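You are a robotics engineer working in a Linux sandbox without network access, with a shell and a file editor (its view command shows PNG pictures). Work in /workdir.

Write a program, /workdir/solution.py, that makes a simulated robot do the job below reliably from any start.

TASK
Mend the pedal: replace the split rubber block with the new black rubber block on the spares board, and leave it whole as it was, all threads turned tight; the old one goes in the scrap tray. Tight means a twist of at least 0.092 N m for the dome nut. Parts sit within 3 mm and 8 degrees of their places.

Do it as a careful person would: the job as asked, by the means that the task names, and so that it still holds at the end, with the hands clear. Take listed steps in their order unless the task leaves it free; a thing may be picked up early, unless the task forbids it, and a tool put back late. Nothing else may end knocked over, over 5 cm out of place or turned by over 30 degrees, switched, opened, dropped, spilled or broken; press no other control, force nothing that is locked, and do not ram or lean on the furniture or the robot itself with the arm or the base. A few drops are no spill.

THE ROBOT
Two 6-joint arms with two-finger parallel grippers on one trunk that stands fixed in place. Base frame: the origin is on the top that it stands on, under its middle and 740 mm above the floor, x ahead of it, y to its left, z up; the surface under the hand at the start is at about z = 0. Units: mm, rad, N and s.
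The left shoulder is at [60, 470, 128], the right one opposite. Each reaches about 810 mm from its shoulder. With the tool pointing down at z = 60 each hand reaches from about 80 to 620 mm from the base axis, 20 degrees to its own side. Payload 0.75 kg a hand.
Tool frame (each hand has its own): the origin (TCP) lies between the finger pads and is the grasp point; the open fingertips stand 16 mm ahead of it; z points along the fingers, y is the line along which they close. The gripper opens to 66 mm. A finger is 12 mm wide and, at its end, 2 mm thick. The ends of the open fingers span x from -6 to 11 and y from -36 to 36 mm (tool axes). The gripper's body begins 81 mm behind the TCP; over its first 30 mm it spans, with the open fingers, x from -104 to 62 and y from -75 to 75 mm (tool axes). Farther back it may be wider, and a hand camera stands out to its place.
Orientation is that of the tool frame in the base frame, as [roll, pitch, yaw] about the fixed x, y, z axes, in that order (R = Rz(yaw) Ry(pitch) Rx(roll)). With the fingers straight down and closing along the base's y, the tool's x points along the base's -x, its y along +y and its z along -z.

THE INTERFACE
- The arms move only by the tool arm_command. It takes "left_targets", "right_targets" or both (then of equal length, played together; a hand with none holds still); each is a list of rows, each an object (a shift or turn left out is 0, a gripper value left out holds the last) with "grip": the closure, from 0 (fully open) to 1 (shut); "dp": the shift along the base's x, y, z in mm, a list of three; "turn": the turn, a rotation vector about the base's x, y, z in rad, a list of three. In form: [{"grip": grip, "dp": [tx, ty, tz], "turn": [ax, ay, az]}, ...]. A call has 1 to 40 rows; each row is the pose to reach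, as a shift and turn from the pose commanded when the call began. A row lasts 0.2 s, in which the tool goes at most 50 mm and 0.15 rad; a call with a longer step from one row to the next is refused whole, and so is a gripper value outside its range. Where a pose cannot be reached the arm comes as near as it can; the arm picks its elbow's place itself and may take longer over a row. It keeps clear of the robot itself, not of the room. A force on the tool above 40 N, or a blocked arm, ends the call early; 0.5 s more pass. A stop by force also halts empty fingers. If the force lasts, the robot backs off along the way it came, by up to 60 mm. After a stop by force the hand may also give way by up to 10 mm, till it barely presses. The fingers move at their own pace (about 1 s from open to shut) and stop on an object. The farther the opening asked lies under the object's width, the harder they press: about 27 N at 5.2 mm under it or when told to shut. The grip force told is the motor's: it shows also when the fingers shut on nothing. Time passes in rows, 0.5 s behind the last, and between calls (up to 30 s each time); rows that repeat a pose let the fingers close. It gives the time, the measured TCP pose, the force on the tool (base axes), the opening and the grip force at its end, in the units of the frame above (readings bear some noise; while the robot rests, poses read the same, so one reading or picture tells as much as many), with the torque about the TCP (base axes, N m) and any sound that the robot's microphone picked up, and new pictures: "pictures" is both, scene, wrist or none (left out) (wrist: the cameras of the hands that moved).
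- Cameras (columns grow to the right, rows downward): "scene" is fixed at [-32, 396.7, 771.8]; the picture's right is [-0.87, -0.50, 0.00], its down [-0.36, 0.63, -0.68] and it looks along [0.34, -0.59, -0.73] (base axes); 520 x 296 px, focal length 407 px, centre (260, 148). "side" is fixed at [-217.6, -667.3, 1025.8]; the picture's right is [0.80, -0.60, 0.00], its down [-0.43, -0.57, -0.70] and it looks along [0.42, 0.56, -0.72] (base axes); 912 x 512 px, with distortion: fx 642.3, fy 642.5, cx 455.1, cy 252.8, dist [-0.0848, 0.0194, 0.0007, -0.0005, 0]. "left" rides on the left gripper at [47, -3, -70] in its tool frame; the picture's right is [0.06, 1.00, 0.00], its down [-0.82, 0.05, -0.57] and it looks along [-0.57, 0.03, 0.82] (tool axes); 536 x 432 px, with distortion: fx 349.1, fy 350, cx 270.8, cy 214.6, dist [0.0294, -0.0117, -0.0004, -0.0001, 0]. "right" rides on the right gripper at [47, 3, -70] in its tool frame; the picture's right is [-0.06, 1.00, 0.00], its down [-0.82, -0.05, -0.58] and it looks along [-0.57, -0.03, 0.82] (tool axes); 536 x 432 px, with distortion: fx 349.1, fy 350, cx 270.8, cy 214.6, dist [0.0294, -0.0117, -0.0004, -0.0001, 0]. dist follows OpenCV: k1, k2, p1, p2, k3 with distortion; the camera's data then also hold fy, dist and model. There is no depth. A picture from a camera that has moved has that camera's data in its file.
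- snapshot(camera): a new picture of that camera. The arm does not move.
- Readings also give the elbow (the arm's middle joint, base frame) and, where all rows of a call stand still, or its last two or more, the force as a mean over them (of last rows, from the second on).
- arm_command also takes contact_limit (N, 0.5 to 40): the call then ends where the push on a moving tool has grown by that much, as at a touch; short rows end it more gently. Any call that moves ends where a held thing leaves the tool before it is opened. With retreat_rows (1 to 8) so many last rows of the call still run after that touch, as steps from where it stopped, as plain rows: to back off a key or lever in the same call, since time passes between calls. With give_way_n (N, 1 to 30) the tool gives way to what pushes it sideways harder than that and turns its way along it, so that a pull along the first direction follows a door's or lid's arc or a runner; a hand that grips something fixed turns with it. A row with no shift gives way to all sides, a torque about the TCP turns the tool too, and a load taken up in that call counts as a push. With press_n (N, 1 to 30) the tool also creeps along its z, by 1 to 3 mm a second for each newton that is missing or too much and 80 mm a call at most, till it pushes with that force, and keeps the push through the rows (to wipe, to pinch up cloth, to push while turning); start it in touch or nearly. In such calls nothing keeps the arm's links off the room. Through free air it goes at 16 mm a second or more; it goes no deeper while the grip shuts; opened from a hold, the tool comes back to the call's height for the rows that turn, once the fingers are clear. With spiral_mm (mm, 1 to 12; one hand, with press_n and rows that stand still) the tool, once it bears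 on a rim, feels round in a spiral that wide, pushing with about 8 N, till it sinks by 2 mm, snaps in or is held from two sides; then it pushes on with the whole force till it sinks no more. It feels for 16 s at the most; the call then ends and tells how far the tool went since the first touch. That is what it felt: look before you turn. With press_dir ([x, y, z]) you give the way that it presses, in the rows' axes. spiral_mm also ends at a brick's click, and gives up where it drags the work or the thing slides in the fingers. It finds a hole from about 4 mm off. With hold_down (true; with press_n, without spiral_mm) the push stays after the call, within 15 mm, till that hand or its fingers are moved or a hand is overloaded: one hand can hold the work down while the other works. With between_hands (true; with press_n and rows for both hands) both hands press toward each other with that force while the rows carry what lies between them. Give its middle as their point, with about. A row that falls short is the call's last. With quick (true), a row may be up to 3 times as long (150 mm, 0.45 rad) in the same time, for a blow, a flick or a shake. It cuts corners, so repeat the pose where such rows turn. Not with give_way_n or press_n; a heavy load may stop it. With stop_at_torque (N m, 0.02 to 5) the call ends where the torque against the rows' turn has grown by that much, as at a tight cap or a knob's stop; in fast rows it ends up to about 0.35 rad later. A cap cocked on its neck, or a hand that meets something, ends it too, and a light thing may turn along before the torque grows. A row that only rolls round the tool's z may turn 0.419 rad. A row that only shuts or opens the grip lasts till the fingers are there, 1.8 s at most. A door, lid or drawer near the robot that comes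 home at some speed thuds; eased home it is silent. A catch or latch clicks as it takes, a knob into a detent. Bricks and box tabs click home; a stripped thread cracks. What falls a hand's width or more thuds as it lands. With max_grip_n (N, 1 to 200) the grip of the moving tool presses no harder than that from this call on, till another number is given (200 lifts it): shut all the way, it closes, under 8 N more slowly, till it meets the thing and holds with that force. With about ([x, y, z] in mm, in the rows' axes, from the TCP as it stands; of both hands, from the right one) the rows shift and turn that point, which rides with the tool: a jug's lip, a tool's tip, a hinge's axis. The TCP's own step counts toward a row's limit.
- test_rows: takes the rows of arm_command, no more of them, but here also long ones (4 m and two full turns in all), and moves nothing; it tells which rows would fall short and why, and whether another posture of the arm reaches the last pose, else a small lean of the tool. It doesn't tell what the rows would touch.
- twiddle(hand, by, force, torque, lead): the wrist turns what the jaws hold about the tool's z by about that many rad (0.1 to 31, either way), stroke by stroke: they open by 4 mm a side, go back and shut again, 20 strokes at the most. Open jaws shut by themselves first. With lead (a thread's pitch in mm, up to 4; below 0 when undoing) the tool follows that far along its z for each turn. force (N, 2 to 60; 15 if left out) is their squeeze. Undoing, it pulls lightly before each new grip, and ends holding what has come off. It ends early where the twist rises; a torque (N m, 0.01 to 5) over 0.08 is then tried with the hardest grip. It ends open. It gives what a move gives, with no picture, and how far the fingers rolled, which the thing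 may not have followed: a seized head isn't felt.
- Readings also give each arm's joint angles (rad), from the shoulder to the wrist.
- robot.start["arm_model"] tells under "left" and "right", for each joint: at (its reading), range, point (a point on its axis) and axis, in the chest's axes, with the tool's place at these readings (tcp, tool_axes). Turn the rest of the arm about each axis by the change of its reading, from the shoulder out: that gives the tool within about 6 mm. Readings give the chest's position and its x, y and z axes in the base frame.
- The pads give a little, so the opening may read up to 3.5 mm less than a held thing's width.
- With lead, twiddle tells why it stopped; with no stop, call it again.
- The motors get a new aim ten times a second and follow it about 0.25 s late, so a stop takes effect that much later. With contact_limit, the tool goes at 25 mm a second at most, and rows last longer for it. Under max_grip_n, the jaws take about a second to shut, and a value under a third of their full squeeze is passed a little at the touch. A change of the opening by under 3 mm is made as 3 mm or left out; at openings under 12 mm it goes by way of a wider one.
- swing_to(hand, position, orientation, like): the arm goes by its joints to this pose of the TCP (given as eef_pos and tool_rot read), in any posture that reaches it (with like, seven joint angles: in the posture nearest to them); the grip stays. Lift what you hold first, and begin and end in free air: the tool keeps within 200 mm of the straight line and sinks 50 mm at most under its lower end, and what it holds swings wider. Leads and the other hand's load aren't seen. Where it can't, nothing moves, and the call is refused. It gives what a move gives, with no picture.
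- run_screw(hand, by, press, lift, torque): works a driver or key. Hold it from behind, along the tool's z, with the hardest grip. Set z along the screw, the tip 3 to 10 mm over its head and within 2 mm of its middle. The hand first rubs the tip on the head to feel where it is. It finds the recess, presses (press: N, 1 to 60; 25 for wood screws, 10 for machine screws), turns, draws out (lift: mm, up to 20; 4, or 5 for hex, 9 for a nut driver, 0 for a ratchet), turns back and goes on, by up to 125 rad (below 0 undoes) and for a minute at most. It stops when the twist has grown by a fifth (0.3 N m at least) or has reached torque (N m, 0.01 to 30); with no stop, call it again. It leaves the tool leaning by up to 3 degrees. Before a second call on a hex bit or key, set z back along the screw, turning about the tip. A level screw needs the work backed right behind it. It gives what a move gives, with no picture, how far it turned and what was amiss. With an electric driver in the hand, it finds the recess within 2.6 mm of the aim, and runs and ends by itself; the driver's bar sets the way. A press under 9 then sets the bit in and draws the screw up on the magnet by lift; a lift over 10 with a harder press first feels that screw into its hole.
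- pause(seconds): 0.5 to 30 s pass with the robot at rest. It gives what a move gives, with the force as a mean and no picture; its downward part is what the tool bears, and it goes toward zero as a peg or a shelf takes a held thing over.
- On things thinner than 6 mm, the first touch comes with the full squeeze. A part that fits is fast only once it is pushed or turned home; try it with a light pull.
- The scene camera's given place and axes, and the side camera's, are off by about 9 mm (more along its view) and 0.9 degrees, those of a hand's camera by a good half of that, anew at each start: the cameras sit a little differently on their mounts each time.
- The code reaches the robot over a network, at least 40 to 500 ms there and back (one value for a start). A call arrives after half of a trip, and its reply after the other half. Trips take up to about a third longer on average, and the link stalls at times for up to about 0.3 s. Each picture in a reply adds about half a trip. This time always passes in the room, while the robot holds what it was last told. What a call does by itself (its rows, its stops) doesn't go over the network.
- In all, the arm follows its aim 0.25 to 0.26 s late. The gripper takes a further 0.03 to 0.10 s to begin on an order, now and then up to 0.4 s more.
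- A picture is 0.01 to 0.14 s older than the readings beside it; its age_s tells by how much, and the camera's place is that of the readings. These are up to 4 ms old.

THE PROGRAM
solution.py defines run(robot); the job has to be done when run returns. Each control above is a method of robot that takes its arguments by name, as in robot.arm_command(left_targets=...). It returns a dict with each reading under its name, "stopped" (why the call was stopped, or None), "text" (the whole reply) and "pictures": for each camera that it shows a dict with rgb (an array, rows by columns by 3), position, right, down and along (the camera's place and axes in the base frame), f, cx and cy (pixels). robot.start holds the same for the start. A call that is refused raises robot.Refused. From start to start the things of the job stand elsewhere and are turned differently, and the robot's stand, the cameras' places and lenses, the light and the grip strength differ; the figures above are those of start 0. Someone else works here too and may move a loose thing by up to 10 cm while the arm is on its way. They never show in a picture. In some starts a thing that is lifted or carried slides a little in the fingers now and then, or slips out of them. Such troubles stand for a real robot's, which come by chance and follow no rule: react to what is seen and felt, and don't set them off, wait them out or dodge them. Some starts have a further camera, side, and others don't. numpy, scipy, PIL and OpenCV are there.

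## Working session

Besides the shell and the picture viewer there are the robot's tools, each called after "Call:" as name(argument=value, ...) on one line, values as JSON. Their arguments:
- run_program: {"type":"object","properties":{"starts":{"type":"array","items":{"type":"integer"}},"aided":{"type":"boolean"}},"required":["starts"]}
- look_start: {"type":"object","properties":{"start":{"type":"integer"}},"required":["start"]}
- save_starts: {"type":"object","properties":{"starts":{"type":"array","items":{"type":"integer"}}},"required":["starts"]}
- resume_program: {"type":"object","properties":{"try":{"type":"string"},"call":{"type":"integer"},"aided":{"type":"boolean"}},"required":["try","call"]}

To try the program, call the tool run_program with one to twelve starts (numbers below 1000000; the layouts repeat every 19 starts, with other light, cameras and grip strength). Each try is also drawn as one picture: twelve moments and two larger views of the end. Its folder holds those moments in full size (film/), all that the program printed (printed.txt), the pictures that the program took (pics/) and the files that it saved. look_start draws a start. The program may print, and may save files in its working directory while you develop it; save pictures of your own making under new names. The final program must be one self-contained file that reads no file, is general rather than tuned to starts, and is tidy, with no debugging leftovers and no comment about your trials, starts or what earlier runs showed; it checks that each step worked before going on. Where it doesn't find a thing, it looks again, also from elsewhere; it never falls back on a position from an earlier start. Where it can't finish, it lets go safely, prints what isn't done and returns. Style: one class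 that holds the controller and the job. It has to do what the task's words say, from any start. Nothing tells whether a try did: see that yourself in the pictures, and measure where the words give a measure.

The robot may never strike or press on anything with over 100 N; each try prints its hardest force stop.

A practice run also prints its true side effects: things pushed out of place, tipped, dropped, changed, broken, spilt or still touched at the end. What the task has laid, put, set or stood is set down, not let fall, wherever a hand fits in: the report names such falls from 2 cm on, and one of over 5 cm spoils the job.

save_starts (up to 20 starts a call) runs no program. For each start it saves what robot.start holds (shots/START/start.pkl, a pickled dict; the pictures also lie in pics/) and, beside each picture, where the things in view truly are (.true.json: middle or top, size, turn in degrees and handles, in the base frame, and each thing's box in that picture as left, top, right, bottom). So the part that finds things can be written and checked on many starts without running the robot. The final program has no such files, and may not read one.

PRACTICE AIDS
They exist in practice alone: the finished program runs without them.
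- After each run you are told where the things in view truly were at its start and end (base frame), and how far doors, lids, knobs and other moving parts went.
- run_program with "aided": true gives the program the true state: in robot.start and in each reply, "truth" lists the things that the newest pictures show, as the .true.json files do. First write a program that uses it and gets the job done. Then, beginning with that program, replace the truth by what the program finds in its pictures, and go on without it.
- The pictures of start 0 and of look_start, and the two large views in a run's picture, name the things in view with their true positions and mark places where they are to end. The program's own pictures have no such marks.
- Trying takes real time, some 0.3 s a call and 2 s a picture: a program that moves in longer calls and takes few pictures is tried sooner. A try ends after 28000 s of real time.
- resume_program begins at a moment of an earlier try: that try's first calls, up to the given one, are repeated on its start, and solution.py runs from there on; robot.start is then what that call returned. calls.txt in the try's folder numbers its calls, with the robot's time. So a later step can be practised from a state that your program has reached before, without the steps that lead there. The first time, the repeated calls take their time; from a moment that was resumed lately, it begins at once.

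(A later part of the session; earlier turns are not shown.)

Call:
run_program(starts=[310,311,312,313,314,315,316,317,318,319])

```text
start 310: the program ran to its end; ended at 874 s after 475 calls; force stops 0; side effects: none; picture: runs/049_start310/film.png
truly, at the start (base frame, mm): pedal holder middle [216.0, 8.0, 67.0], turned -81.0 degrees; black rubber block middle [211.0, 42.0, 88.0], turned -81.0 degrees; black rubber block middle [276.0, 128.0, 45.0], turned 3.0 degrees; pedal end plate middle [216.0, 8.0, 126.0], turned -81.0 degrees; dome nut middle [211.0, 42.0, 132.0], turned -81.0 degrees; dome nut middle [221.0, -25.0, 132.0], turned -81.0 degrees; split rubber block middle [221.0, -25.0, 88.0], turned -81.0 degrees; scrap tray top [252.0, -182.0, 4.0], turned -79.0 degrees; scrap tray middle [252.0, -182.0, 15.0], turned -79.0 degrees; spares board middle [258.0, 212.0, 16.0], turned -99.0 degrees; pedal leaflet middle [552.0, 41.0, 133.0], turned -93.0 degrees; folded blue shorts middle [361.0, -460.0, 24.0], turned -89.0 degrees; folded orange t-shirt middle [360.0, 457.0, 31.0], turned -89.0 degrees; folded blue shorts middle [367.0, -454.0, 8.0], turned -91.0 degrees; folded orange t-shirt middle [368.0, 462.0, 10.0], turned -91.0 degrees
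truly, at the end (base frame, mm): pedal holder middle [216.0, 8.0, 67.0], turned -81.0 degrees; black rubber block middle [211.0, 42.0, 88.0], turned -81.0 degrees; black rubber block middle [221.0, -25.0, 88.0], turned 9.0 degrees; pedal end plate middle [217.0, 9.0, 126.0], turned -81.0 degrees; dome nut middle [211.0, 42.0, 132.0], turned -74.0 degrees; dome nut middle [222.0, -25.0, 132.0], turned 34.0 degrees; split rubber block middle [252.0, -182.0, 37.0], turned -123.0 degrees; scrap tray top [252.0, -182.0, 4.0], turned -79.0 degrees; folded orange t-shirt middle [360.0, 457.0, 31.0], turned -89.0 degrees; folded blue shorts middle [361.0, -460.0, 24.0], turned -89.0 degrees; folded blue shorts middle [367.0, -454.0, 8.0], turned -91.0 degrees; folded orange t-shirt middle [368.0, 462.0, 10.0], turned -91.0 degrees; spares board middle [258.0, 212.0, 16.0], turned -99.0 degrees; scrap tray middle [252.0, -182.0, 15.0], turned -79.0 degrees; blue shorts middle [622.0, 416.0, 34.0], its own corners (two of the hem, then the upper outer ends) [[573.0, 425.0, 1.0], [580.0, 306.0, 1.0], [688.0, 294.0, 4.0], [714.0, 443.0, 3.0]], the middle of its top edge [642.0, 338.0, 1.0], 18% lying open; orange t-shirt middle [634.0, -355.0, 35.0], its own corners (two of the hem, then the upper outer ends) [[553.0, -350.0, 2.0], [629.0, -332.0, 1.0], [650.0, -453.0, 1.0], [573.0, -282.0, 3.0]], the middle of its top edge [726.0, -407.0, 2.0], 17% lying open
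The second dome nut is tight at about 0.20 N m.
The first dome nut is tight at about 0.29 N m.
The pedal is mended.

start 311: the program ran to its end; ended at 871 s after 504 calls; force stops 0; side effects: none; picture: runs/049_start311/film.png
truly, at the start (base frame, mm): pedal holder middle [163.0, 112.0, 67.0], turned -67.0 degrees; black rubber block middle [150.0, 143.0, 88.0], turned -67.0 degrees; black rubber block middle [326.0, 92.0, 33.0], turned -75.0 degrees; pedal end plate middle [163.0, 112.0, 126.0], turned -67.0 degrees; dome nut middle [150.0, 143.0, 132.0], turned -67.0 degrees; dome nut middle [177.0, 80.0, 132.0], turned -67.0 degrees; split rubber block middle [177.0, 80.0, 88.0], turned -67.0 degrees; scrap tray top [262.0, -76.0, 4.0], turned -108.0 degrees; spares board middle [247.0, 327.0, 16.0], turned -93.0 degrees; folded blue shorts middle [361.0, -360.0, 24.0], turned -89.0 degrees; pedal leaflet middle [525.0, 108.0, 133.0], turned -74.0 degrees; folded blue shorts middle [367.0, -354.0, 8.0], turned -91.0 degrees; folded orange t-shirt middle [360.0, 557.0, 31.0], turned -89.0 degrees; folded orange t-shirt middle [368.0, 562.0, 10.0], turned -91.0 degrees
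truly, at the end (base frame, mm): pedal holder middle [163.0, 112.0, 67.0], turned -67.0 degrees; black rubber block middle [150.0, 143.0, 88.0], turned -67.0 degrees; black rubber block middle [177.0, 80.0, 88.0], turned -66.0 degrees; pedal end plate middle [163.0, 112.0, 126.0], turned -67.0 degrees; dome nut middle [150.0, 143.0, 132.0], turned 63.0 degrees; dome nut middle [177.0, 81.0, 132.0], turned -105.0 degrees; split rubber block middle [266.0, -52.0, 37.0], turned 27.0 degrees; scrap tray top [262.0, -76.0, 4.0], turned -108.0 degrees; folded blue shorts middle [361.0, -360.0, 24.0], turned -89.0 degrees; spares board middle [247.0, 327.0, 16.0], turned -93.0 degrees; folded blue shorts middle [367.0, -354.0, 8.0], turned -91.0 degrees; folded orange t-shirt middle [360.0, 557.0, 31.0], turned -89.0 degrees; folded orange t-shirt middle [368.0, 562.0, 10.0], turned -91.0 degrees; pedal leaflet middle [525.0, 108.0, 133.0], turned -74.0 degrees; scrap tray middle [262.0, -76.0, 15.0], turned -108.0 degrees; blue shorts middle [622.0, 516.0, 34.0], its own corners (two of the hem, then the upper outer ends) [[573.0, 525.0, 1.0], [580.0, 406.0, 1.0], [688.0, 394.0, 4.0], [714.0, 543.0, 3.0]], the middle of its top edge [642.0, 438.0, 1.0], 18% lying open
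The second dome nut is tight at about 0.20 N m.
The first dome nut is tight at about 0.18 N m.
The pedal is mended.

start 312: the program ran to its end; ended at 912 s after 526 calls; force stops 0; side effects: none; picture: runs/049_start312/film.png
truly, at the start (base frame, mm): pedal holder middle [341.0, 18.0, 67.0], turned -91.0 degrees; black rubber block middle [342.0, 52.0, 88.0], turned -91.0 degrees; black rubber block middle [266.0, 161.0, 45.0], turned -133.0 degrees; pedal end plate middle [341.0, 18.0, 126.0], turned -91.0 degrees; dome nut middle [342.0, 52.0, 132.0], turned -91.0 degrees; dome nut middle [340.0, -16.0, 132.0], turned -91.0 degrees; split rubber block middle [340.0, -16.0, 88.0], turned -91.0 degrees; scrap tray top [253.0, -176.0, 4.0], turned -105.0 degrees; spares board middle [264.0, 209.0, 16.0], turned -87.0 degrees; scrap tray middle [253.0, -176.0, 15.0], turned -105.0 degrees; pedal leaflet middle [530.0, 22.0, 133.0], turned -94.0 degrees; folded orange t-shirt middle [359.0, 457.0, 31.0], turned -89.0 degrees; folded orange t-shirt middle [368.0, 462.0, 10.0], turned -91.0 degrees; folded blue shorts middle [361.0, -460.0, 24.0], turned -89.0 degrees
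truly, at the end (base frame, mm): pedal holder middle [341.0, 18.0, 67.0], turned -91.0 degrees; black rubber block middle [342.0, 52.0, 88.0], turned -89.0 degrees; black rubber block middle [340.0, -17.0, 88.0], turned 89.0 degrees; pedal end plate middle [341.0, 18.0, 126.0], turned -91.0 degrees; dome nut middle [342.0, 52.0, 132.0], turned 30.0 degrees; dome nut middle [340.0, -16.0, 132.0], turned 118.0 degrees; split rubber block middle [251.0, -174.0, 37.0], turned 30.0 degrees; scrap tray top [253.0, -176.0, 4.0], turned -105.0 degrees; folded orange t-shirt middle [359.0, 457.0, 31.0], turned -89.0 degrees; folded blue shorts middle [361.0, -460.0, 24.0], turned -89.0 degrees; folded blue shorts middle [367.0, -454.0, 8.0], turned -91.0 degrees; folded orange t-shirt middle [368.0, 462.0, 10.0], turned -91.0 degrees; spares board middle [264.0, 209.0, 16.0], turned -87.0 degrees; scrap tray middle [253.0, -176.0, 15.0], turned -105.0 degrees; blue shorts middle [622.0, 417.0, 34.0], its own corners (two of the hem, then the upper outer ends) [[573.0, 425.0, 1.0], [580.0, 306.0, 1.0], [687.0, 295.0, 4.0], [713.0, 443.0, 3.0]], the middle of its top edge [642.0, 338.0, 1.0], 18% lying open; orange t-shirt middle [634.0, -355.0, 35.0], its own corners (two of the hem, then the upper outer ends) [[553.0, -350.0, 2.0], [629.0, -332.0, 1.0], [650.0, -453.0, 1.0], [573.0, -282.0, 3.0]], the middle of its top edge [726.0, -407.0, 2.0], 17% lying open
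The second dome nut is tight at about 0.31 N m.
The first dome nut is tight at about 0.29 N m.
The pedal is mended.

start 313: the program ran to its end; ended at 846 s after 515 calls; force stops 0; side effects: none; picture: runs/049_start313/film.png
truly, at the start (base frame, mm): pedal holder middle [261.0, 62.0, 67.0], turned -103.0 degrees; black rubber block middle [269.0, 95.0, 88.0], turned -103.0 degrees; black rubber block middle [331.0, 283.0, 33.0], turned -12.0 degrees; pedal end plate middle [261.0, 62.0, 126.0], turned -103.0 degrees; dome nut middle [269.0, 95.0, 132.0], turned -103.0 degrees; dome nut middle [254.0, 29.0, 132.0], turned -103.0 degrees; split rubber block middle [254.0, 29.0, 88.0], turned -103.0 degrees; scrap tray top [226.0, -122.0, 4.0], turned -73.0 degrees; pedal leaflet middle [494.0, 109.0, 133.0], turned -89.0 degrees; spares board middle [208.0, 262.0, 16.0], turned -92.0 degrees; folded blue shorts middle [311.0, -410.0, 24.0], turned -89.0 degrees; folded blue shorts middle [317.0, -404.0, 8.0], turned -91.0 degrees; folded orange t-shirt middle [310.0, 507.0, 31.0], turned -89.0 degrees; folded orange t-shirt middle [318.0, 512.0, 10.0], turned -91.0 degrees; scrap tray middle [226.0, -122.0, 15.0], turned -73.0 degrees; orange t-shirt middle [584.0, -305.0, 35.0], its own corners (two of the hem, then the upper outer ends) [[503.0, -300.0, 2.0], [579.0, -282.0, 1.0], [600.0, -403.0, 1.0], [523.0, -232.0, 3.0]], the middle of its top edge [676.0, -357.0, 2.0], 17% lying open
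truly, at the end (base frame, mm): pedal holder middle [260.0, 62.0, 67.0], turned -104.0 degrees; black rubber block middle [268.0, 95.0, 88.0], turned -100.0 degrees; black rubber block middle [252.0, 29.0, 88.0], turned -14.0 degrees; pedal end plate middle [259.0, 63.0, 126.0], turned -104.0 degrees; dome nut middle [268.0, 95.0, 132.0], turned -107.0 degrees; dome nut middle [252.0, 29.0, 132.0], turned -126.0 degrees; split rubber block middle [216.0, -97.0, 37.0], turned -74.0 degrees; scrap tray top [226.0, -122.0, 4.0], turned -73.0 degrees; folded blue shorts middle [311.0, -410.0, 24.0], turned -89.0 degrees; folded blue shorts middle [317.0, -404.0, 8.0], turned -91.0 degrees; folded orange t-shirt middle [310.0, 507.0, 31.0], turned -89.0 degrees; folded orange t-shirt middle [318.0, 512.0, 10.0], turned -91.0 degrees; spares board middle [208.0, 262.0, 16.0], turned -92.0 degrees; blue shorts middle [572.0, 466.0, 34.0], its own corners (two of the hem, then the upper outer ends) [[523.0, 475.0, 1.0], [530.0, 356.0, 1.0], [638.0, 344.0, 4.0], [664.0, 493.0, 3.0]], the middle of its top edge [592.0, 388.0, 1.0], 18% lying open; scrap tray middle [226.0, -122.0, 15.0], turned -73.0 degrees; orange t-shirt middle [584.0, -305.0, 35.0], its own corners (two of the hem, then the upper outer ends) [[503.0, -300.0, 2.0], [579.0, -282.0, 1.0], [600.0, -403.0, 1.0], [523.0, -232.0, 3.0]], the middle of its top edge [676.0, -357.0, 2.0], 17% lying open
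The second dome nut is tight at about 0.15 N m.
The first dome nut is tight at about 0.20 N m.
The pedal is mended.

start 314: the program ran to its end; ended at 936 s after 532 calls; force stops 0; side effects: none; picture: runs/049_start314/film.png
truly, at the start (base frame, mm): pedal holder middle [165.0, 61.0, 67.0], turned -79.0 degrees; black rubber block middle [159.0, 95.0, 88.0], turned -79.0 degrees; black rubber block middle [108.0, 241.0, 12.0], turned 179.0 degrees; pedal end plate middle [165.0, 61.0, 126.0], turned -79.0 degrees; dome nut middle [159.0, 95.0, 132.0], turned -79.0 degrees; dome nut middle [172.0, 28.0, 132.0], turned -79.0 degrees; split rubber block middle [172.0, 28.0, 88.0], turned -79.0 degrees; scrap tray top [229.0, -129.0, 4.0], turned -77.0 degrees; spares board middle [232.0, 257.0, 16.0], turned -100.0 degrees; folded blue shorts middle [311.0, -410.0, 24.0], turned -89.0 degrees; pedal leaflet middle [487.0, 69.0, 133.0], turned -83.0 degrees; folded blue shorts middle [317.0, -404.0, 8.0], turned -91.0 degrees; folded orange t-shirt middle [310.0, 507.0, 31.0], turned -89.0 degrees; folded orange t-shirt middle [318.0, 512.0, 10.0], turned -91.0 degrees; orange t-shirt middle [584.0, -305.0, 35.0], its own corners (two of the hem, then the upper outer ends) [[503.0, -300.0, 2.0], [579.0, -282.0, 1.0], [600.0, -403.0, 1.0], [523.0, -232.0, 3.0]], the middle of its top edge [676.0, -357.0, 2.0], 17% lying open
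truly, at the end (base frame, mm): pedal holder middle [165.0, 61.0, 67.0], turned -79.0 degrees; black rubber block middle [159.0, 95.0, 88.0], turned -79.0 degrees; black rubber block middle [171.0, 28.0, 88.0], turned 12.0 degrees; pedal end plate middle [165.0, 62.0, 126.0], turned -79.0 degrees; dome nut middle [159.0, 95.0, 132.0], turned -72.0 degrees; dome nut middle [171.0, 28.0, 132.0], turned 46.0 degrees; split rubber block middle [226.0, -128.0, 37.0], turned -124.0 degrees; scrap tray top [229.0, -129.0, 4.0], turned -77.0 degrees; folded blue shorts middle [311.0, -410.0, 24.0], turned -89.0 degrees; folded blue shorts middle [317.0, -404.0, 8.0], turned -91.0 degrees; folded orange t-shirt middle [310.0, 507.0, 31.0], turned -89.0 degrees; folded orange t-shirt middle [318.0, 512.0, 10.0], turned -91.0 degrees; spares board middle [232.0, 257.0, 16.0], turned -100.0 degrees; blue shorts middle [572.0, 466.0, 34.0], its own corners (two of the hem, then the upper outer ends) [[523.0, 475.0, 1.0], [530.0, 356.0, 1.0], [638.0, 344.0, 4.0], [664.0, 493.0, 3.0]], the middle of its top edge [592.0, 388.0, 1.0], 18% lying open; scrap tray middle [229.0, -129.0, 15.0], turned -77.0 degrees; orange t-shirt middle [584.0, -305.0, 35.0], its own corners (two of the hem, then the upper outer ends) [[503.0, -300.0, 2.0], [579.0, -282.0, 1.0], [600.0, -403.0, 1.0], [523.0, -232.0, 3.0]], the middle of its top edge [676.0, -357.0, 2.0], 17% lying open
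Trouble: the new block is not where it was.
The second dome nut is tight at about 0.16 N m.
The first dome nut is tight at about 0.17 N m.
The pedal is mended.

start 315: the program ran to its end; ended at 947 s after 570 calls; force stops 0; side effects: none; picture: runs/049_start315/film.png
truly, at the start (base frame, mm): pedal holder middle [131.0, 74.0, 67.0], turned -76.0 degrees; black rubber block middle [122.0, 107.0, 88.0], turned -76.0 degrees; black rubber block middle [224.0, 114.0, 12.0], turned -12.0 degrees; pedal end plate middle [131.0, 74.0, 126.0], turned -76.0 degrees; dome nut middle [122.0, 107.0, 132.0], turned -76.0 degrees; dome nut middle [139.0, 41.0, 132.0], turned -76.0 degrees; split rubber block middle [139.0, 41.0, 88.0], turned -76.0 degrees; scrap tray top [219.0, -108.0, 4.0], turned -76.0 degrees; scrap tray middle [219.0, -108.0, 15.0], turned -76.0 degrees; spares board middle [246.0, 258.0, 16.0], turned -91.0 degrees; pedal leaflet middle [475.0, 98.0, 133.0], turned -94.0 degrees; folded orange t-shirt middle [310.0, 507.0, 31.0], turned -89.0 degrees; folded orange t-shirt middle [318.0, 512.0, 10.0], turned -91.0 degrees; blue shorts middle [572.0, 466.0, 34.0], its own corners (two of the hem, then the upper outer ends) [[523.0, 475.0, 1.0], [530.0, 356.0, 1.0], [638.0, 344.0, 4.0], [664.0, 493.0, 3.0]], the middle of its top edge [592.0, 388.0, 1.0], 18% lying open; folded blue shorts middle [311.0, -410.0, 24.0], turned -89.0 degrees; folded blue shorts middle [317.0, -404.0, 8.0], turned -91.0 degrees
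truly, at the end (base frame, mm): pedal holder middle [131.0, 74.0, 67.0], turned -76.0 degrees; black rubber block middle [122.0, 107.0, 88.0], turned -76.0 degrees; black rubber block middle [139.0, 41.0, 88.0], turned 104.0 degrees; pedal end plate middle [130.0, 74.0, 126.0], turned -76.0 degrees; dome nut middle [122.0, 107.0, 132.0], turned -5.0 degrees; dome nut middle [139.0, 41.0, 132.0], turned -38.0 degrees; split rubber block middle [216.0, -108.0, 37.0], turned -121.0 degrees; scrap tray top [219.0, -108.0, 4.0], turned -76.0 degrees; folded blue shorts middle [311.0, -410.0, 24.0], turned -89.0 degrees; folded orange t-shirt middle [310.0, 507.0, 31.0], turned -89.0 degrees; folded blue shorts middle [317.0, -404.0, 8.0], turned -91.0 degrees; folded orange t-shirt middle [318.0, 512.0, 10.0], turned -91.0 degrees; spares board middle [246.0, 258.0, 16.0], turned -91.0 degrees; blue shorts middle [572.0, 466.0, 34.0], its own corners (two of the hem, then the upper outer ends) [[523.0, 475.0, 1.0], [530.0, 356.0, 1.0], [638.0, 344.0, 4.0], [664.0, 493.0, 3.0]], the middle of its top edge [592.0, 388.0, 1.0], 18% lying open; orange t-shirt middle [584.0, -305.0, 35.0], its own corners (two of the hem, then the upper outer ends) [[503.0, -300.0, 2.0], [579.0, -282.0, 1.0], [600.0, -403.0, 1.0], [523.0, -232.0, 3.0]], the middle of its top edge [676.0, -357.0, 2.0], 17% lying open; scrap tray middle [219.0, -108.0, 15.0], turned -76.0 degrees
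The second dome nut is tight at about 0.17 N m.
The first dome nut is tight at about 0.26 N m.
The pedal is mended.

start 316: the program ran to its end; ended at 1116 s after 548 calls; force stops 0; side effects: none; picture: runs/049_start316/film.png
truly, at the start (base frame, mm): pedal holder middle [334.0, 29.0, 67.0], turned -84.0 degrees; black rubber block middle [330.0, 63.0, 88.0], turned -84.0 degrees; black rubber block middle [213.0, -25.0, 33.0], turned -57.0 degrees; pedal end plate middle [334.0, 29.0, 126.0], turned -84.0 degrees; dome nut middle [330.0, 63.0, 132.0], turned -84.0 degrees; dome nut middle [338.0, -5.0, 132.0], turned -84.0 degrees; split rubber block middle [338.0, -5.0, 88.0], turned -84.0 degrees; scrap tray top [267.0, -164.0, 4.0], turned -108.0 degrees; scrap tray middle [267.0, -164.0, 15.0], turned -108.0 degrees; spares board middle [271.0, 228.0, 16.0], turned -91.0 degrees; pedal leaflet middle [538.0, 46.0, 133.0], turned -92.0 degrees; folded blue shorts middle [361.0, -460.0, 24.0], turned -89.0 degrees; folded blue shorts middle [367.0, -454.0, 8.0], turned -91.0 degrees; orange t-shirt middle [634.0, -355.0, 35.0], its own corners (two of the hem, then the upper outer ends) [[553.0, -350.0, 2.0], [629.0, -332.0, 1.0], [650.0, -453.0, 1.0], [573.0, -282.0, 3.0]], the middle of its top edge [726.0, -407.0, 2.0], 17% lying open
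truly, at the end (base frame, mm): pedal holder middle [334.0, 29.0, 67.0], turned -84.0 degrees; black rubber block middle [330.0, 63.0, 88.0], turned -83.0 degrees; black rubber block middle [338.0, -5.0, 88.0], turned 96.0 degrees; pedal end plate middle [333.0, 30.0, 126.0], turned -84.0 degrees; dome nut middle [330.0, 63.0, 132.0], turned -52.0 degrees; dome nut middle [338.0, -5.0, 132.0], turned -150.0 degrees; split rubber block middle [268.0, -163.0, 37.0], turned 27.0 degrees; scrap tray top [267.0, -164.0, 4.0], turned -108.0 degrees; folded orange t-shirt middle [360.0, 457.0, 31.0], turned -89.0 degrees; folded blue shorts middle [361.0, -460.0, 24.0], turned -89.0 degrees; folded orange t-shirt middle [368.0, 462.0, 10.0], turned -91.0 degrees; folded blue shorts middle [367.0, -454.0, 8.0], turned -91.0 degrees; spares board middle [271.0, 228.0, 16.0], turned -91.0 degrees; scrap tray middle [267.0, -164.0, 15.0], turned -108.0 degrees; blue shorts middle [622.0, 416.0, 34.0], its own corners (two of the hem, then the upper outer ends) [[573.0, 425.0, 1.0], [580.0, 306.0, 1.0], [688.0, 294.0, 4.0], [714.0, 443.0, 3.0]], the middle of its top edge [642.0, 338.0, 1.0], 18% lying open; orange t-shirt middle [634.0, -355.0, 35.0], its own corners (two of the hem, then the upper outer ends) [[553.0, -350.0, 2.0], [629.0, -332.0, 1.0], [650.0, -453.0, 1.0], [573.0, -282.0, 3.0]], the middle of its top edge [726.0, -407.0, 2.0], 17% lying open
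The second dome nut is tight at about 0.19 N m.
The first dome nut is tight at about 0.28 N m.
The pedal is mended.

start 317: the program ran to its end; ended at 984 s after 502 calls; force stops 0; side effects: none; picture: runs/049_start317/film.png
truly, at the start (base frame, mm): pedal holder middle [315.0, 21.0, 67.0], turned -84.0 degrees; black rubber block middle [312.0, 55.0, 88.0], turned -84.0 degrees; black rubber block middle [218.0, 219.0, 45.0], turned 158.0 degrees; pedal end plate middle [315.0, 21.0, 126.0], turned -84.0 degrees; dome nut middle [312.0, 55.0, 132.0], turned -84.0 degrees; dome nut middle [318.0, -12.0, 132.0], turned -84.0 degrees; split rubber block middle [318.0, -12.0, 88.0], turned -84.0 degrees; scrap tray top [266.0, -179.0, 4.0], turned -108.0 degrees; spares board middle [267.0, 214.0, 16.0], turned -88.0 degrees; scrap tray middle [266.0, -179.0, 15.0], turned -108.0 degrees; pedal leaflet middle [544.0, 11.0, 133.0], turned -104.0 degrees; folded orange t-shirt middle [360.0, 457.0, 31.0], turned -89.0 degrees; folded orange t-shirt middle [368.0, 462.0, 10.0], turned -91.0 degrees
truly, at the end (base frame, mm): pedal holder middle [315.0, 22.0, 67.0], turned -84.0 degrees; black rubber block middle [312.0, 56.0, 88.0], turned -84.0 degrees; black rubber block middle [319.0, -12.0, 88.0], turned 6.0 degrees; pedal end plate middle [316.0, 22.0, 126.0], turned -84.0 degrees; dome nut middle [312.0, 56.0, 132.0], turned -140.0 degrees; dome nut middle [319.0, -12.0, 132.0], turned -92.0 degrees; split rubber block middle [265.0, -179.0, 37.0], turned -153.0 degrees; scrap tray top [267.0, -178.0, 4.0], turned -108.0 degrees; folded orange t-shirt middle [360.0, 457.0, 31.0], turned -89.0 degrees; folded blue shorts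 middle [361.0, -460.0, 24.0], turned -89.0 degrees; folded blue shorts middle [367.0, -454.0, 8.0], turned -91.0 degrees; folded orange t-shirt middle [368.0, 462.0, 10.0], turned -91.0 degrees; spares board middle [267.0, 214.0, 16.0], turned -88.0 degrees; scrap tray middle [267.0, -178.0, 15.0], turned -108.0 degrees; blue shorts middle [622.0, 416.0, 34.0], its own corners (two of the hem, then the upper outer ends) [[573.0, 425.0, 1.0], [580.0, 306.0, 1.0], [688.0, 294.0, 4.0], [714.0, 443.0, 3.0]], the middle of its top edge [642.0, 338.0, 1.0], 18% lying open; orange t-shirt middle [634.0, -355.0, 35.0], its own corners (two of the hem, then the upper outer ends) [[553.0, -350.0, 2.0], [629.0, -332.0, 1.0], [650.0, -453.0, 1.0], [573.0, -282.0, 3.0]], the middle of its top edge [726.0, -407.0, 2.0], 17% lying open
The second dome nut is tight at about 0.18 N m.
The first dome nut is tight at about 0.21 N m.
The pedal is mended.

start 318: the program ran to its end; ended at 1144 s after 590 calls; force stops 0; side effects: none; picture: runs/049_start318/film.png
truly, at the start (base frame, mm): pedal holder middle [277.0, 14.0, 67.0], turned -101.0 degrees; black rubber block middle [283.0, 48.0, 88.0], turned -101.0 degrees; black rubber block middle [300.0, 136.0, 45.0], turned -29.0 degrees; pedal end plate middle [277.0, 14.0, 126.0], turned -101.0 degrees; dome nut middle [283.0, 48.0, 132.0], turned -101.0 degrees; dome nut middle [270.0, -19.0, 132.0], turned -101.0 degrees; split rubber block middle [270.0, -19.0, 88.0], turned -101.0 degrees; scrap tray top [261.0, -185.0, 4.0], turned -94.0 degrees; scrap tray middle [261.0, -185.0, 15.0], turned -94.0 degrees; spares board middle [282.0, 213.0, 16.0], turned -97.0 degrees; pedal leaflet middle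 [549.0, 46.0, 133.0], turned -101.0 degrees; folded orange t-shirt middle [360.0, 457.0, 31.0], turned -89.0 degrees
truly, at the end (base frame, mm): pedal holder middle [277.0, 14.0, 67.0], turned -101.0 degrees; black rubber block middle [283.0, 48.0, 88.0], turned -101.0 degrees; black rubber block middle [270.0, -19.0, 88.0], turned -11.0 degrees; pedal end plate middle [276.0, 15.0, 126.0], turned -101.0 degrees; dome nut middle [283.0, 48.0, 132.0], turned 113.0 degrees; dome nut middle [270.0, -19.0, 132.0], turned 121.0 degrees; split rubber block middle [259.0, -187.0, 37.0], turned -140.0 degrees; scrap tray top [261.0, -185.0, 4.0], turned -94.0 degrees; folded blue shorts middle [361.0, -460.0, 24.0], turned -89.0 degrees; folded orange t-shirt middle [360.0, 457.0, 31.0], turned -89.0 degrees; folded blue shorts middle [367.0, -454.0, 8.0], turned -91.0 degrees; folded orange t-shirt middle [368.0, 462.0, 10.0], turned -91.0 degrees; spares board middle [282.0, 213.0, 16.0], turned -97.0 degrees; scrap tray middle [261.0, -185.0, 15.0], turned -94.0 degrees; orange t-shirt middle [634.0, -355.0, 35.0], its own corners (two of the hem, then the upper outer ends) [[553.0, -350.0, 2.0], [629.0, -332.0, 1.0], [650.0, -453.0, 1.0], [573.0, -282.0, 3.0]], the middle of its top edge [726.0, -407.0, 2.0], 17% lying open; blue shorts middle [622.0, 416.0, 34.0], its own corners (two of the hem, then the upper outer ends) [[573.0, 425.0, 1.0], [580.0, 306.0, 1.0], [688.0, 294.0, 4.0], [714.0, 443.0, 3.0]], the middle of its top edge [642.0, 338.0, 1.0], 18% lying open
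Trouble: the left arm was stopped: stopped in row 5 (left hand): the held thing left the tool; the commanded pose is now the measured one.
The second dome nut is tight at about 0.18 N m.
The first dome nut is tight at about 0.16 N m.
The pedal is mended.

start 319: the program ran to its end; ended at 832 s after 495 calls; force stops 0; side effects: none; picture: runs/049_start319/film.png
truly, at the start (base frame, mm): pedal holder middle [282.0, -81.0, 67.0], turned -101.0 degrees; black rubber block middle [289.0, -47.0, 88.0], turned -101.0 degrees; black rubber block middle [299.0, 65.0, 45.0], turned -24.0 degrees; pedal end plate middle [282.0, -81.0, 126.0], turned -101.0 degrees; dome nut middle [289.0, -47.0, 132.0], turned -101.0 degrees; dome nut middle [276.0, -114.0, 132.0], turned -101.0 degrees; split rubber block middle [276.0, -114.0, 88.0], turned -101.0 degrees; scrap tray top [258.0, -265.0, 4.0], turned -84.0 degrees; folded orange t-shirt middle [360.0, 357.0, 31.0], turned -89.0 degrees; scrap tray middle [258.0, -265.0, 15.0], turned -84.0 degrees; folded orange t-shirt middle [368.0, 362.0, 10.0], turned -91.0 degrees; pedal leaflet middle [526.0, -61.0, 133.0], turned -91.0 degrees; blue shorts middle [622.0, 316.0, 34.0], its own corners (two of the hem, then the upper outer ends) [[573.0, 325.0, 1.0], [580.0, 206.0, 1.0], [688.0, 194.0, 4.0], [714.0, 343.0, 3.0]], the middle of its top edge [642.0, 238.0, 1.0], 18% lying open; inner tube box middle [440.0, 650.0, -48.0], turned -97.0 degrees; spares board middle [268.0, 117.0, 16.0], turned -75.0 degrees; inner tube box middle [440.0, 745.0, -48.0], turned -90.0 degrees
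truly, at the end (base frame, mm): pedal holder middle [282.0, -81.0, 67.0], turned -101.0 degrees; black rubber block middle [289.0, -48.0, 88.0], turned -101.0 degrees; black rubber block middle [275.0, -115.0, 88.0], turned -10.0 degrees; pedal end plate middle [282.0, -82.0, 126.0], turned -101.0 degrees; dome nut middle [289.0, -48.0, 132.0], turned -165.0 degrees; dome nut middle [276.0, -114.0, 132.0], turned 134.0 degrees; split rubber block middle [258.0, -267.0, 37.0], turned -129.0 degrees; scrap tray top [259.0, -265.0, 4.0], turned -84.0 degrees; folded orange t-shirt middle [360.0, 357.0, 31.0], turned -89.0 degrees; folded orange t-shirt middle [368.0, 362.0, 10.0], turned -91.0 degrees; folded blue shorts middle [361.0, -560.0, 24.0], turned -89.0 degrees; scrap tray middle [259.0, -265.0, 15.0], turned -84.0 degrees; folded blue shorts middle [367.0, -554.0, 8.0], turned -91.0 degrees; spares board middle [268.0, 117.0, 16.0], turned -75.0 degrees; blue shorts middle [622.0, 316.0, 34.0], its own corners (two of the hem, then the upper outer ends) [[573.0, 325.0, 1.0], [580.0, 206.0, 1.0], [688.0, 194.0, 4.0], [714.0, 343.0, 3.0]], the middle of its top edge [642.0, 238.0, 1.0], 18% lying open; orange t-shirt middle [634.0, -455.0, 35.0], its own corners (two of the hem, then the upper outer ends) [[553.0, -450.0, 2.0], [629.0, -432.0, 1.0], [650.0, -553.0, 1.0], [573.0, -382.0, 3.0]], the middle of its top edge [726.0, -507.0, 2.0], 17% lying open
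The second dome nut is tight at about 0.15 N m.
The first dome nut is tight at about 0.26 N m.
The pedal is mended.
```

View /workdir/runs/049_start318/film.png

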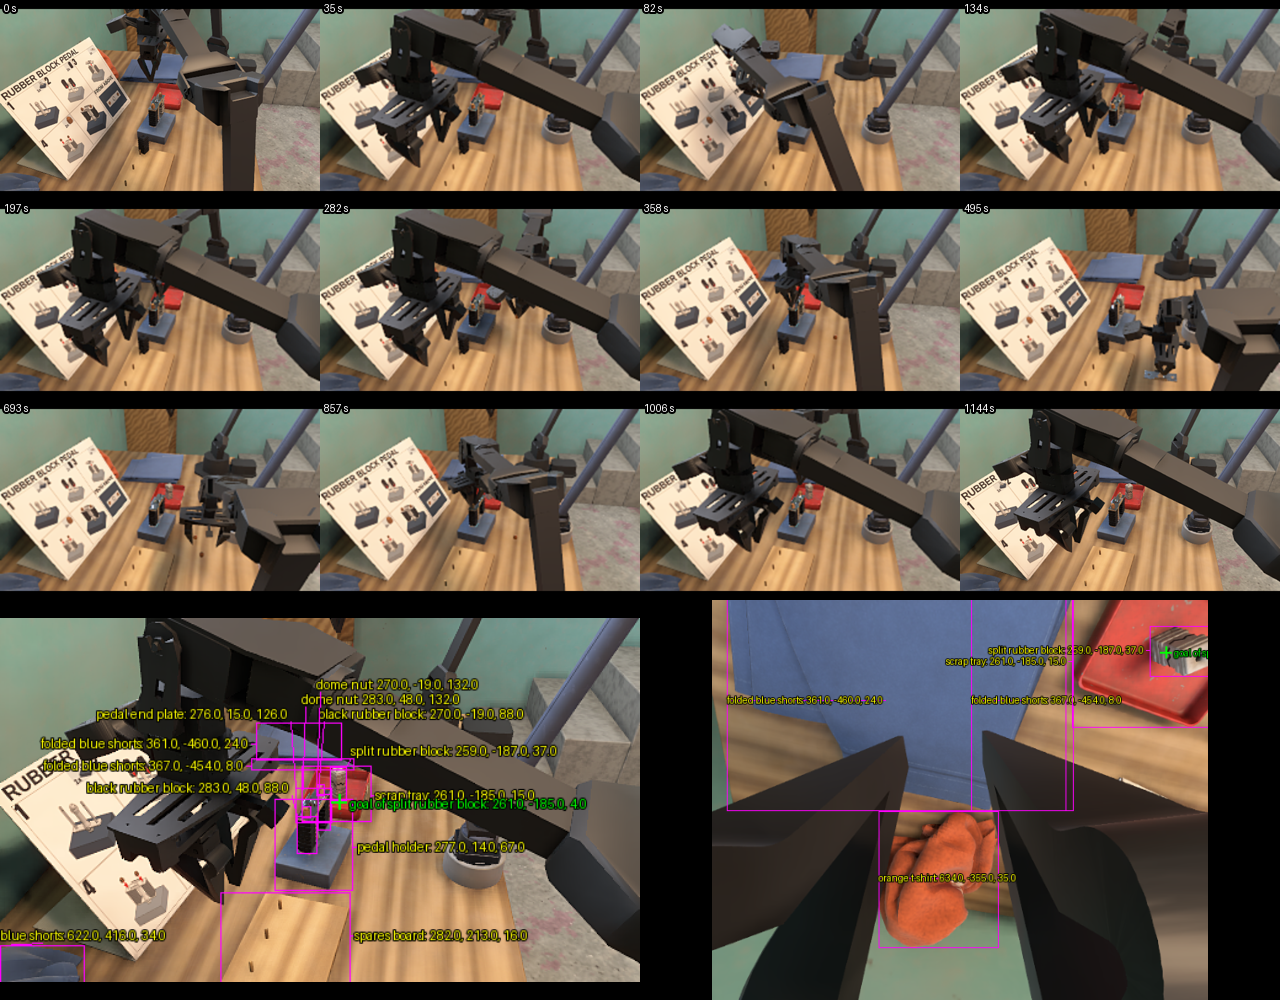

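```bash
cd /workdir/runs/049_start318; head -3 calls.txt | cut -c1-200; grep -n "pause" -B4 -A3 calls.txt | cut -c1-220; ls pics | wc -l; ls pics | head -5
```

```text
1 1.7 s swing_to
2 3.6 s swing_to
3 5.4 s arm_command
189-189 444.1 s arm_command
190-190 444.3 s snapshot
191-191 446.0 s arm_command
192-192 448.5 s arm_command
193:193 449.9 s pause
194-194 451.4 s arm_command
195-195 454.0 s arm_command
196-196 455.0 s swing_to
202
000_left.json
000_left.png
000_right.json
000_right.png
000_scene.json
```

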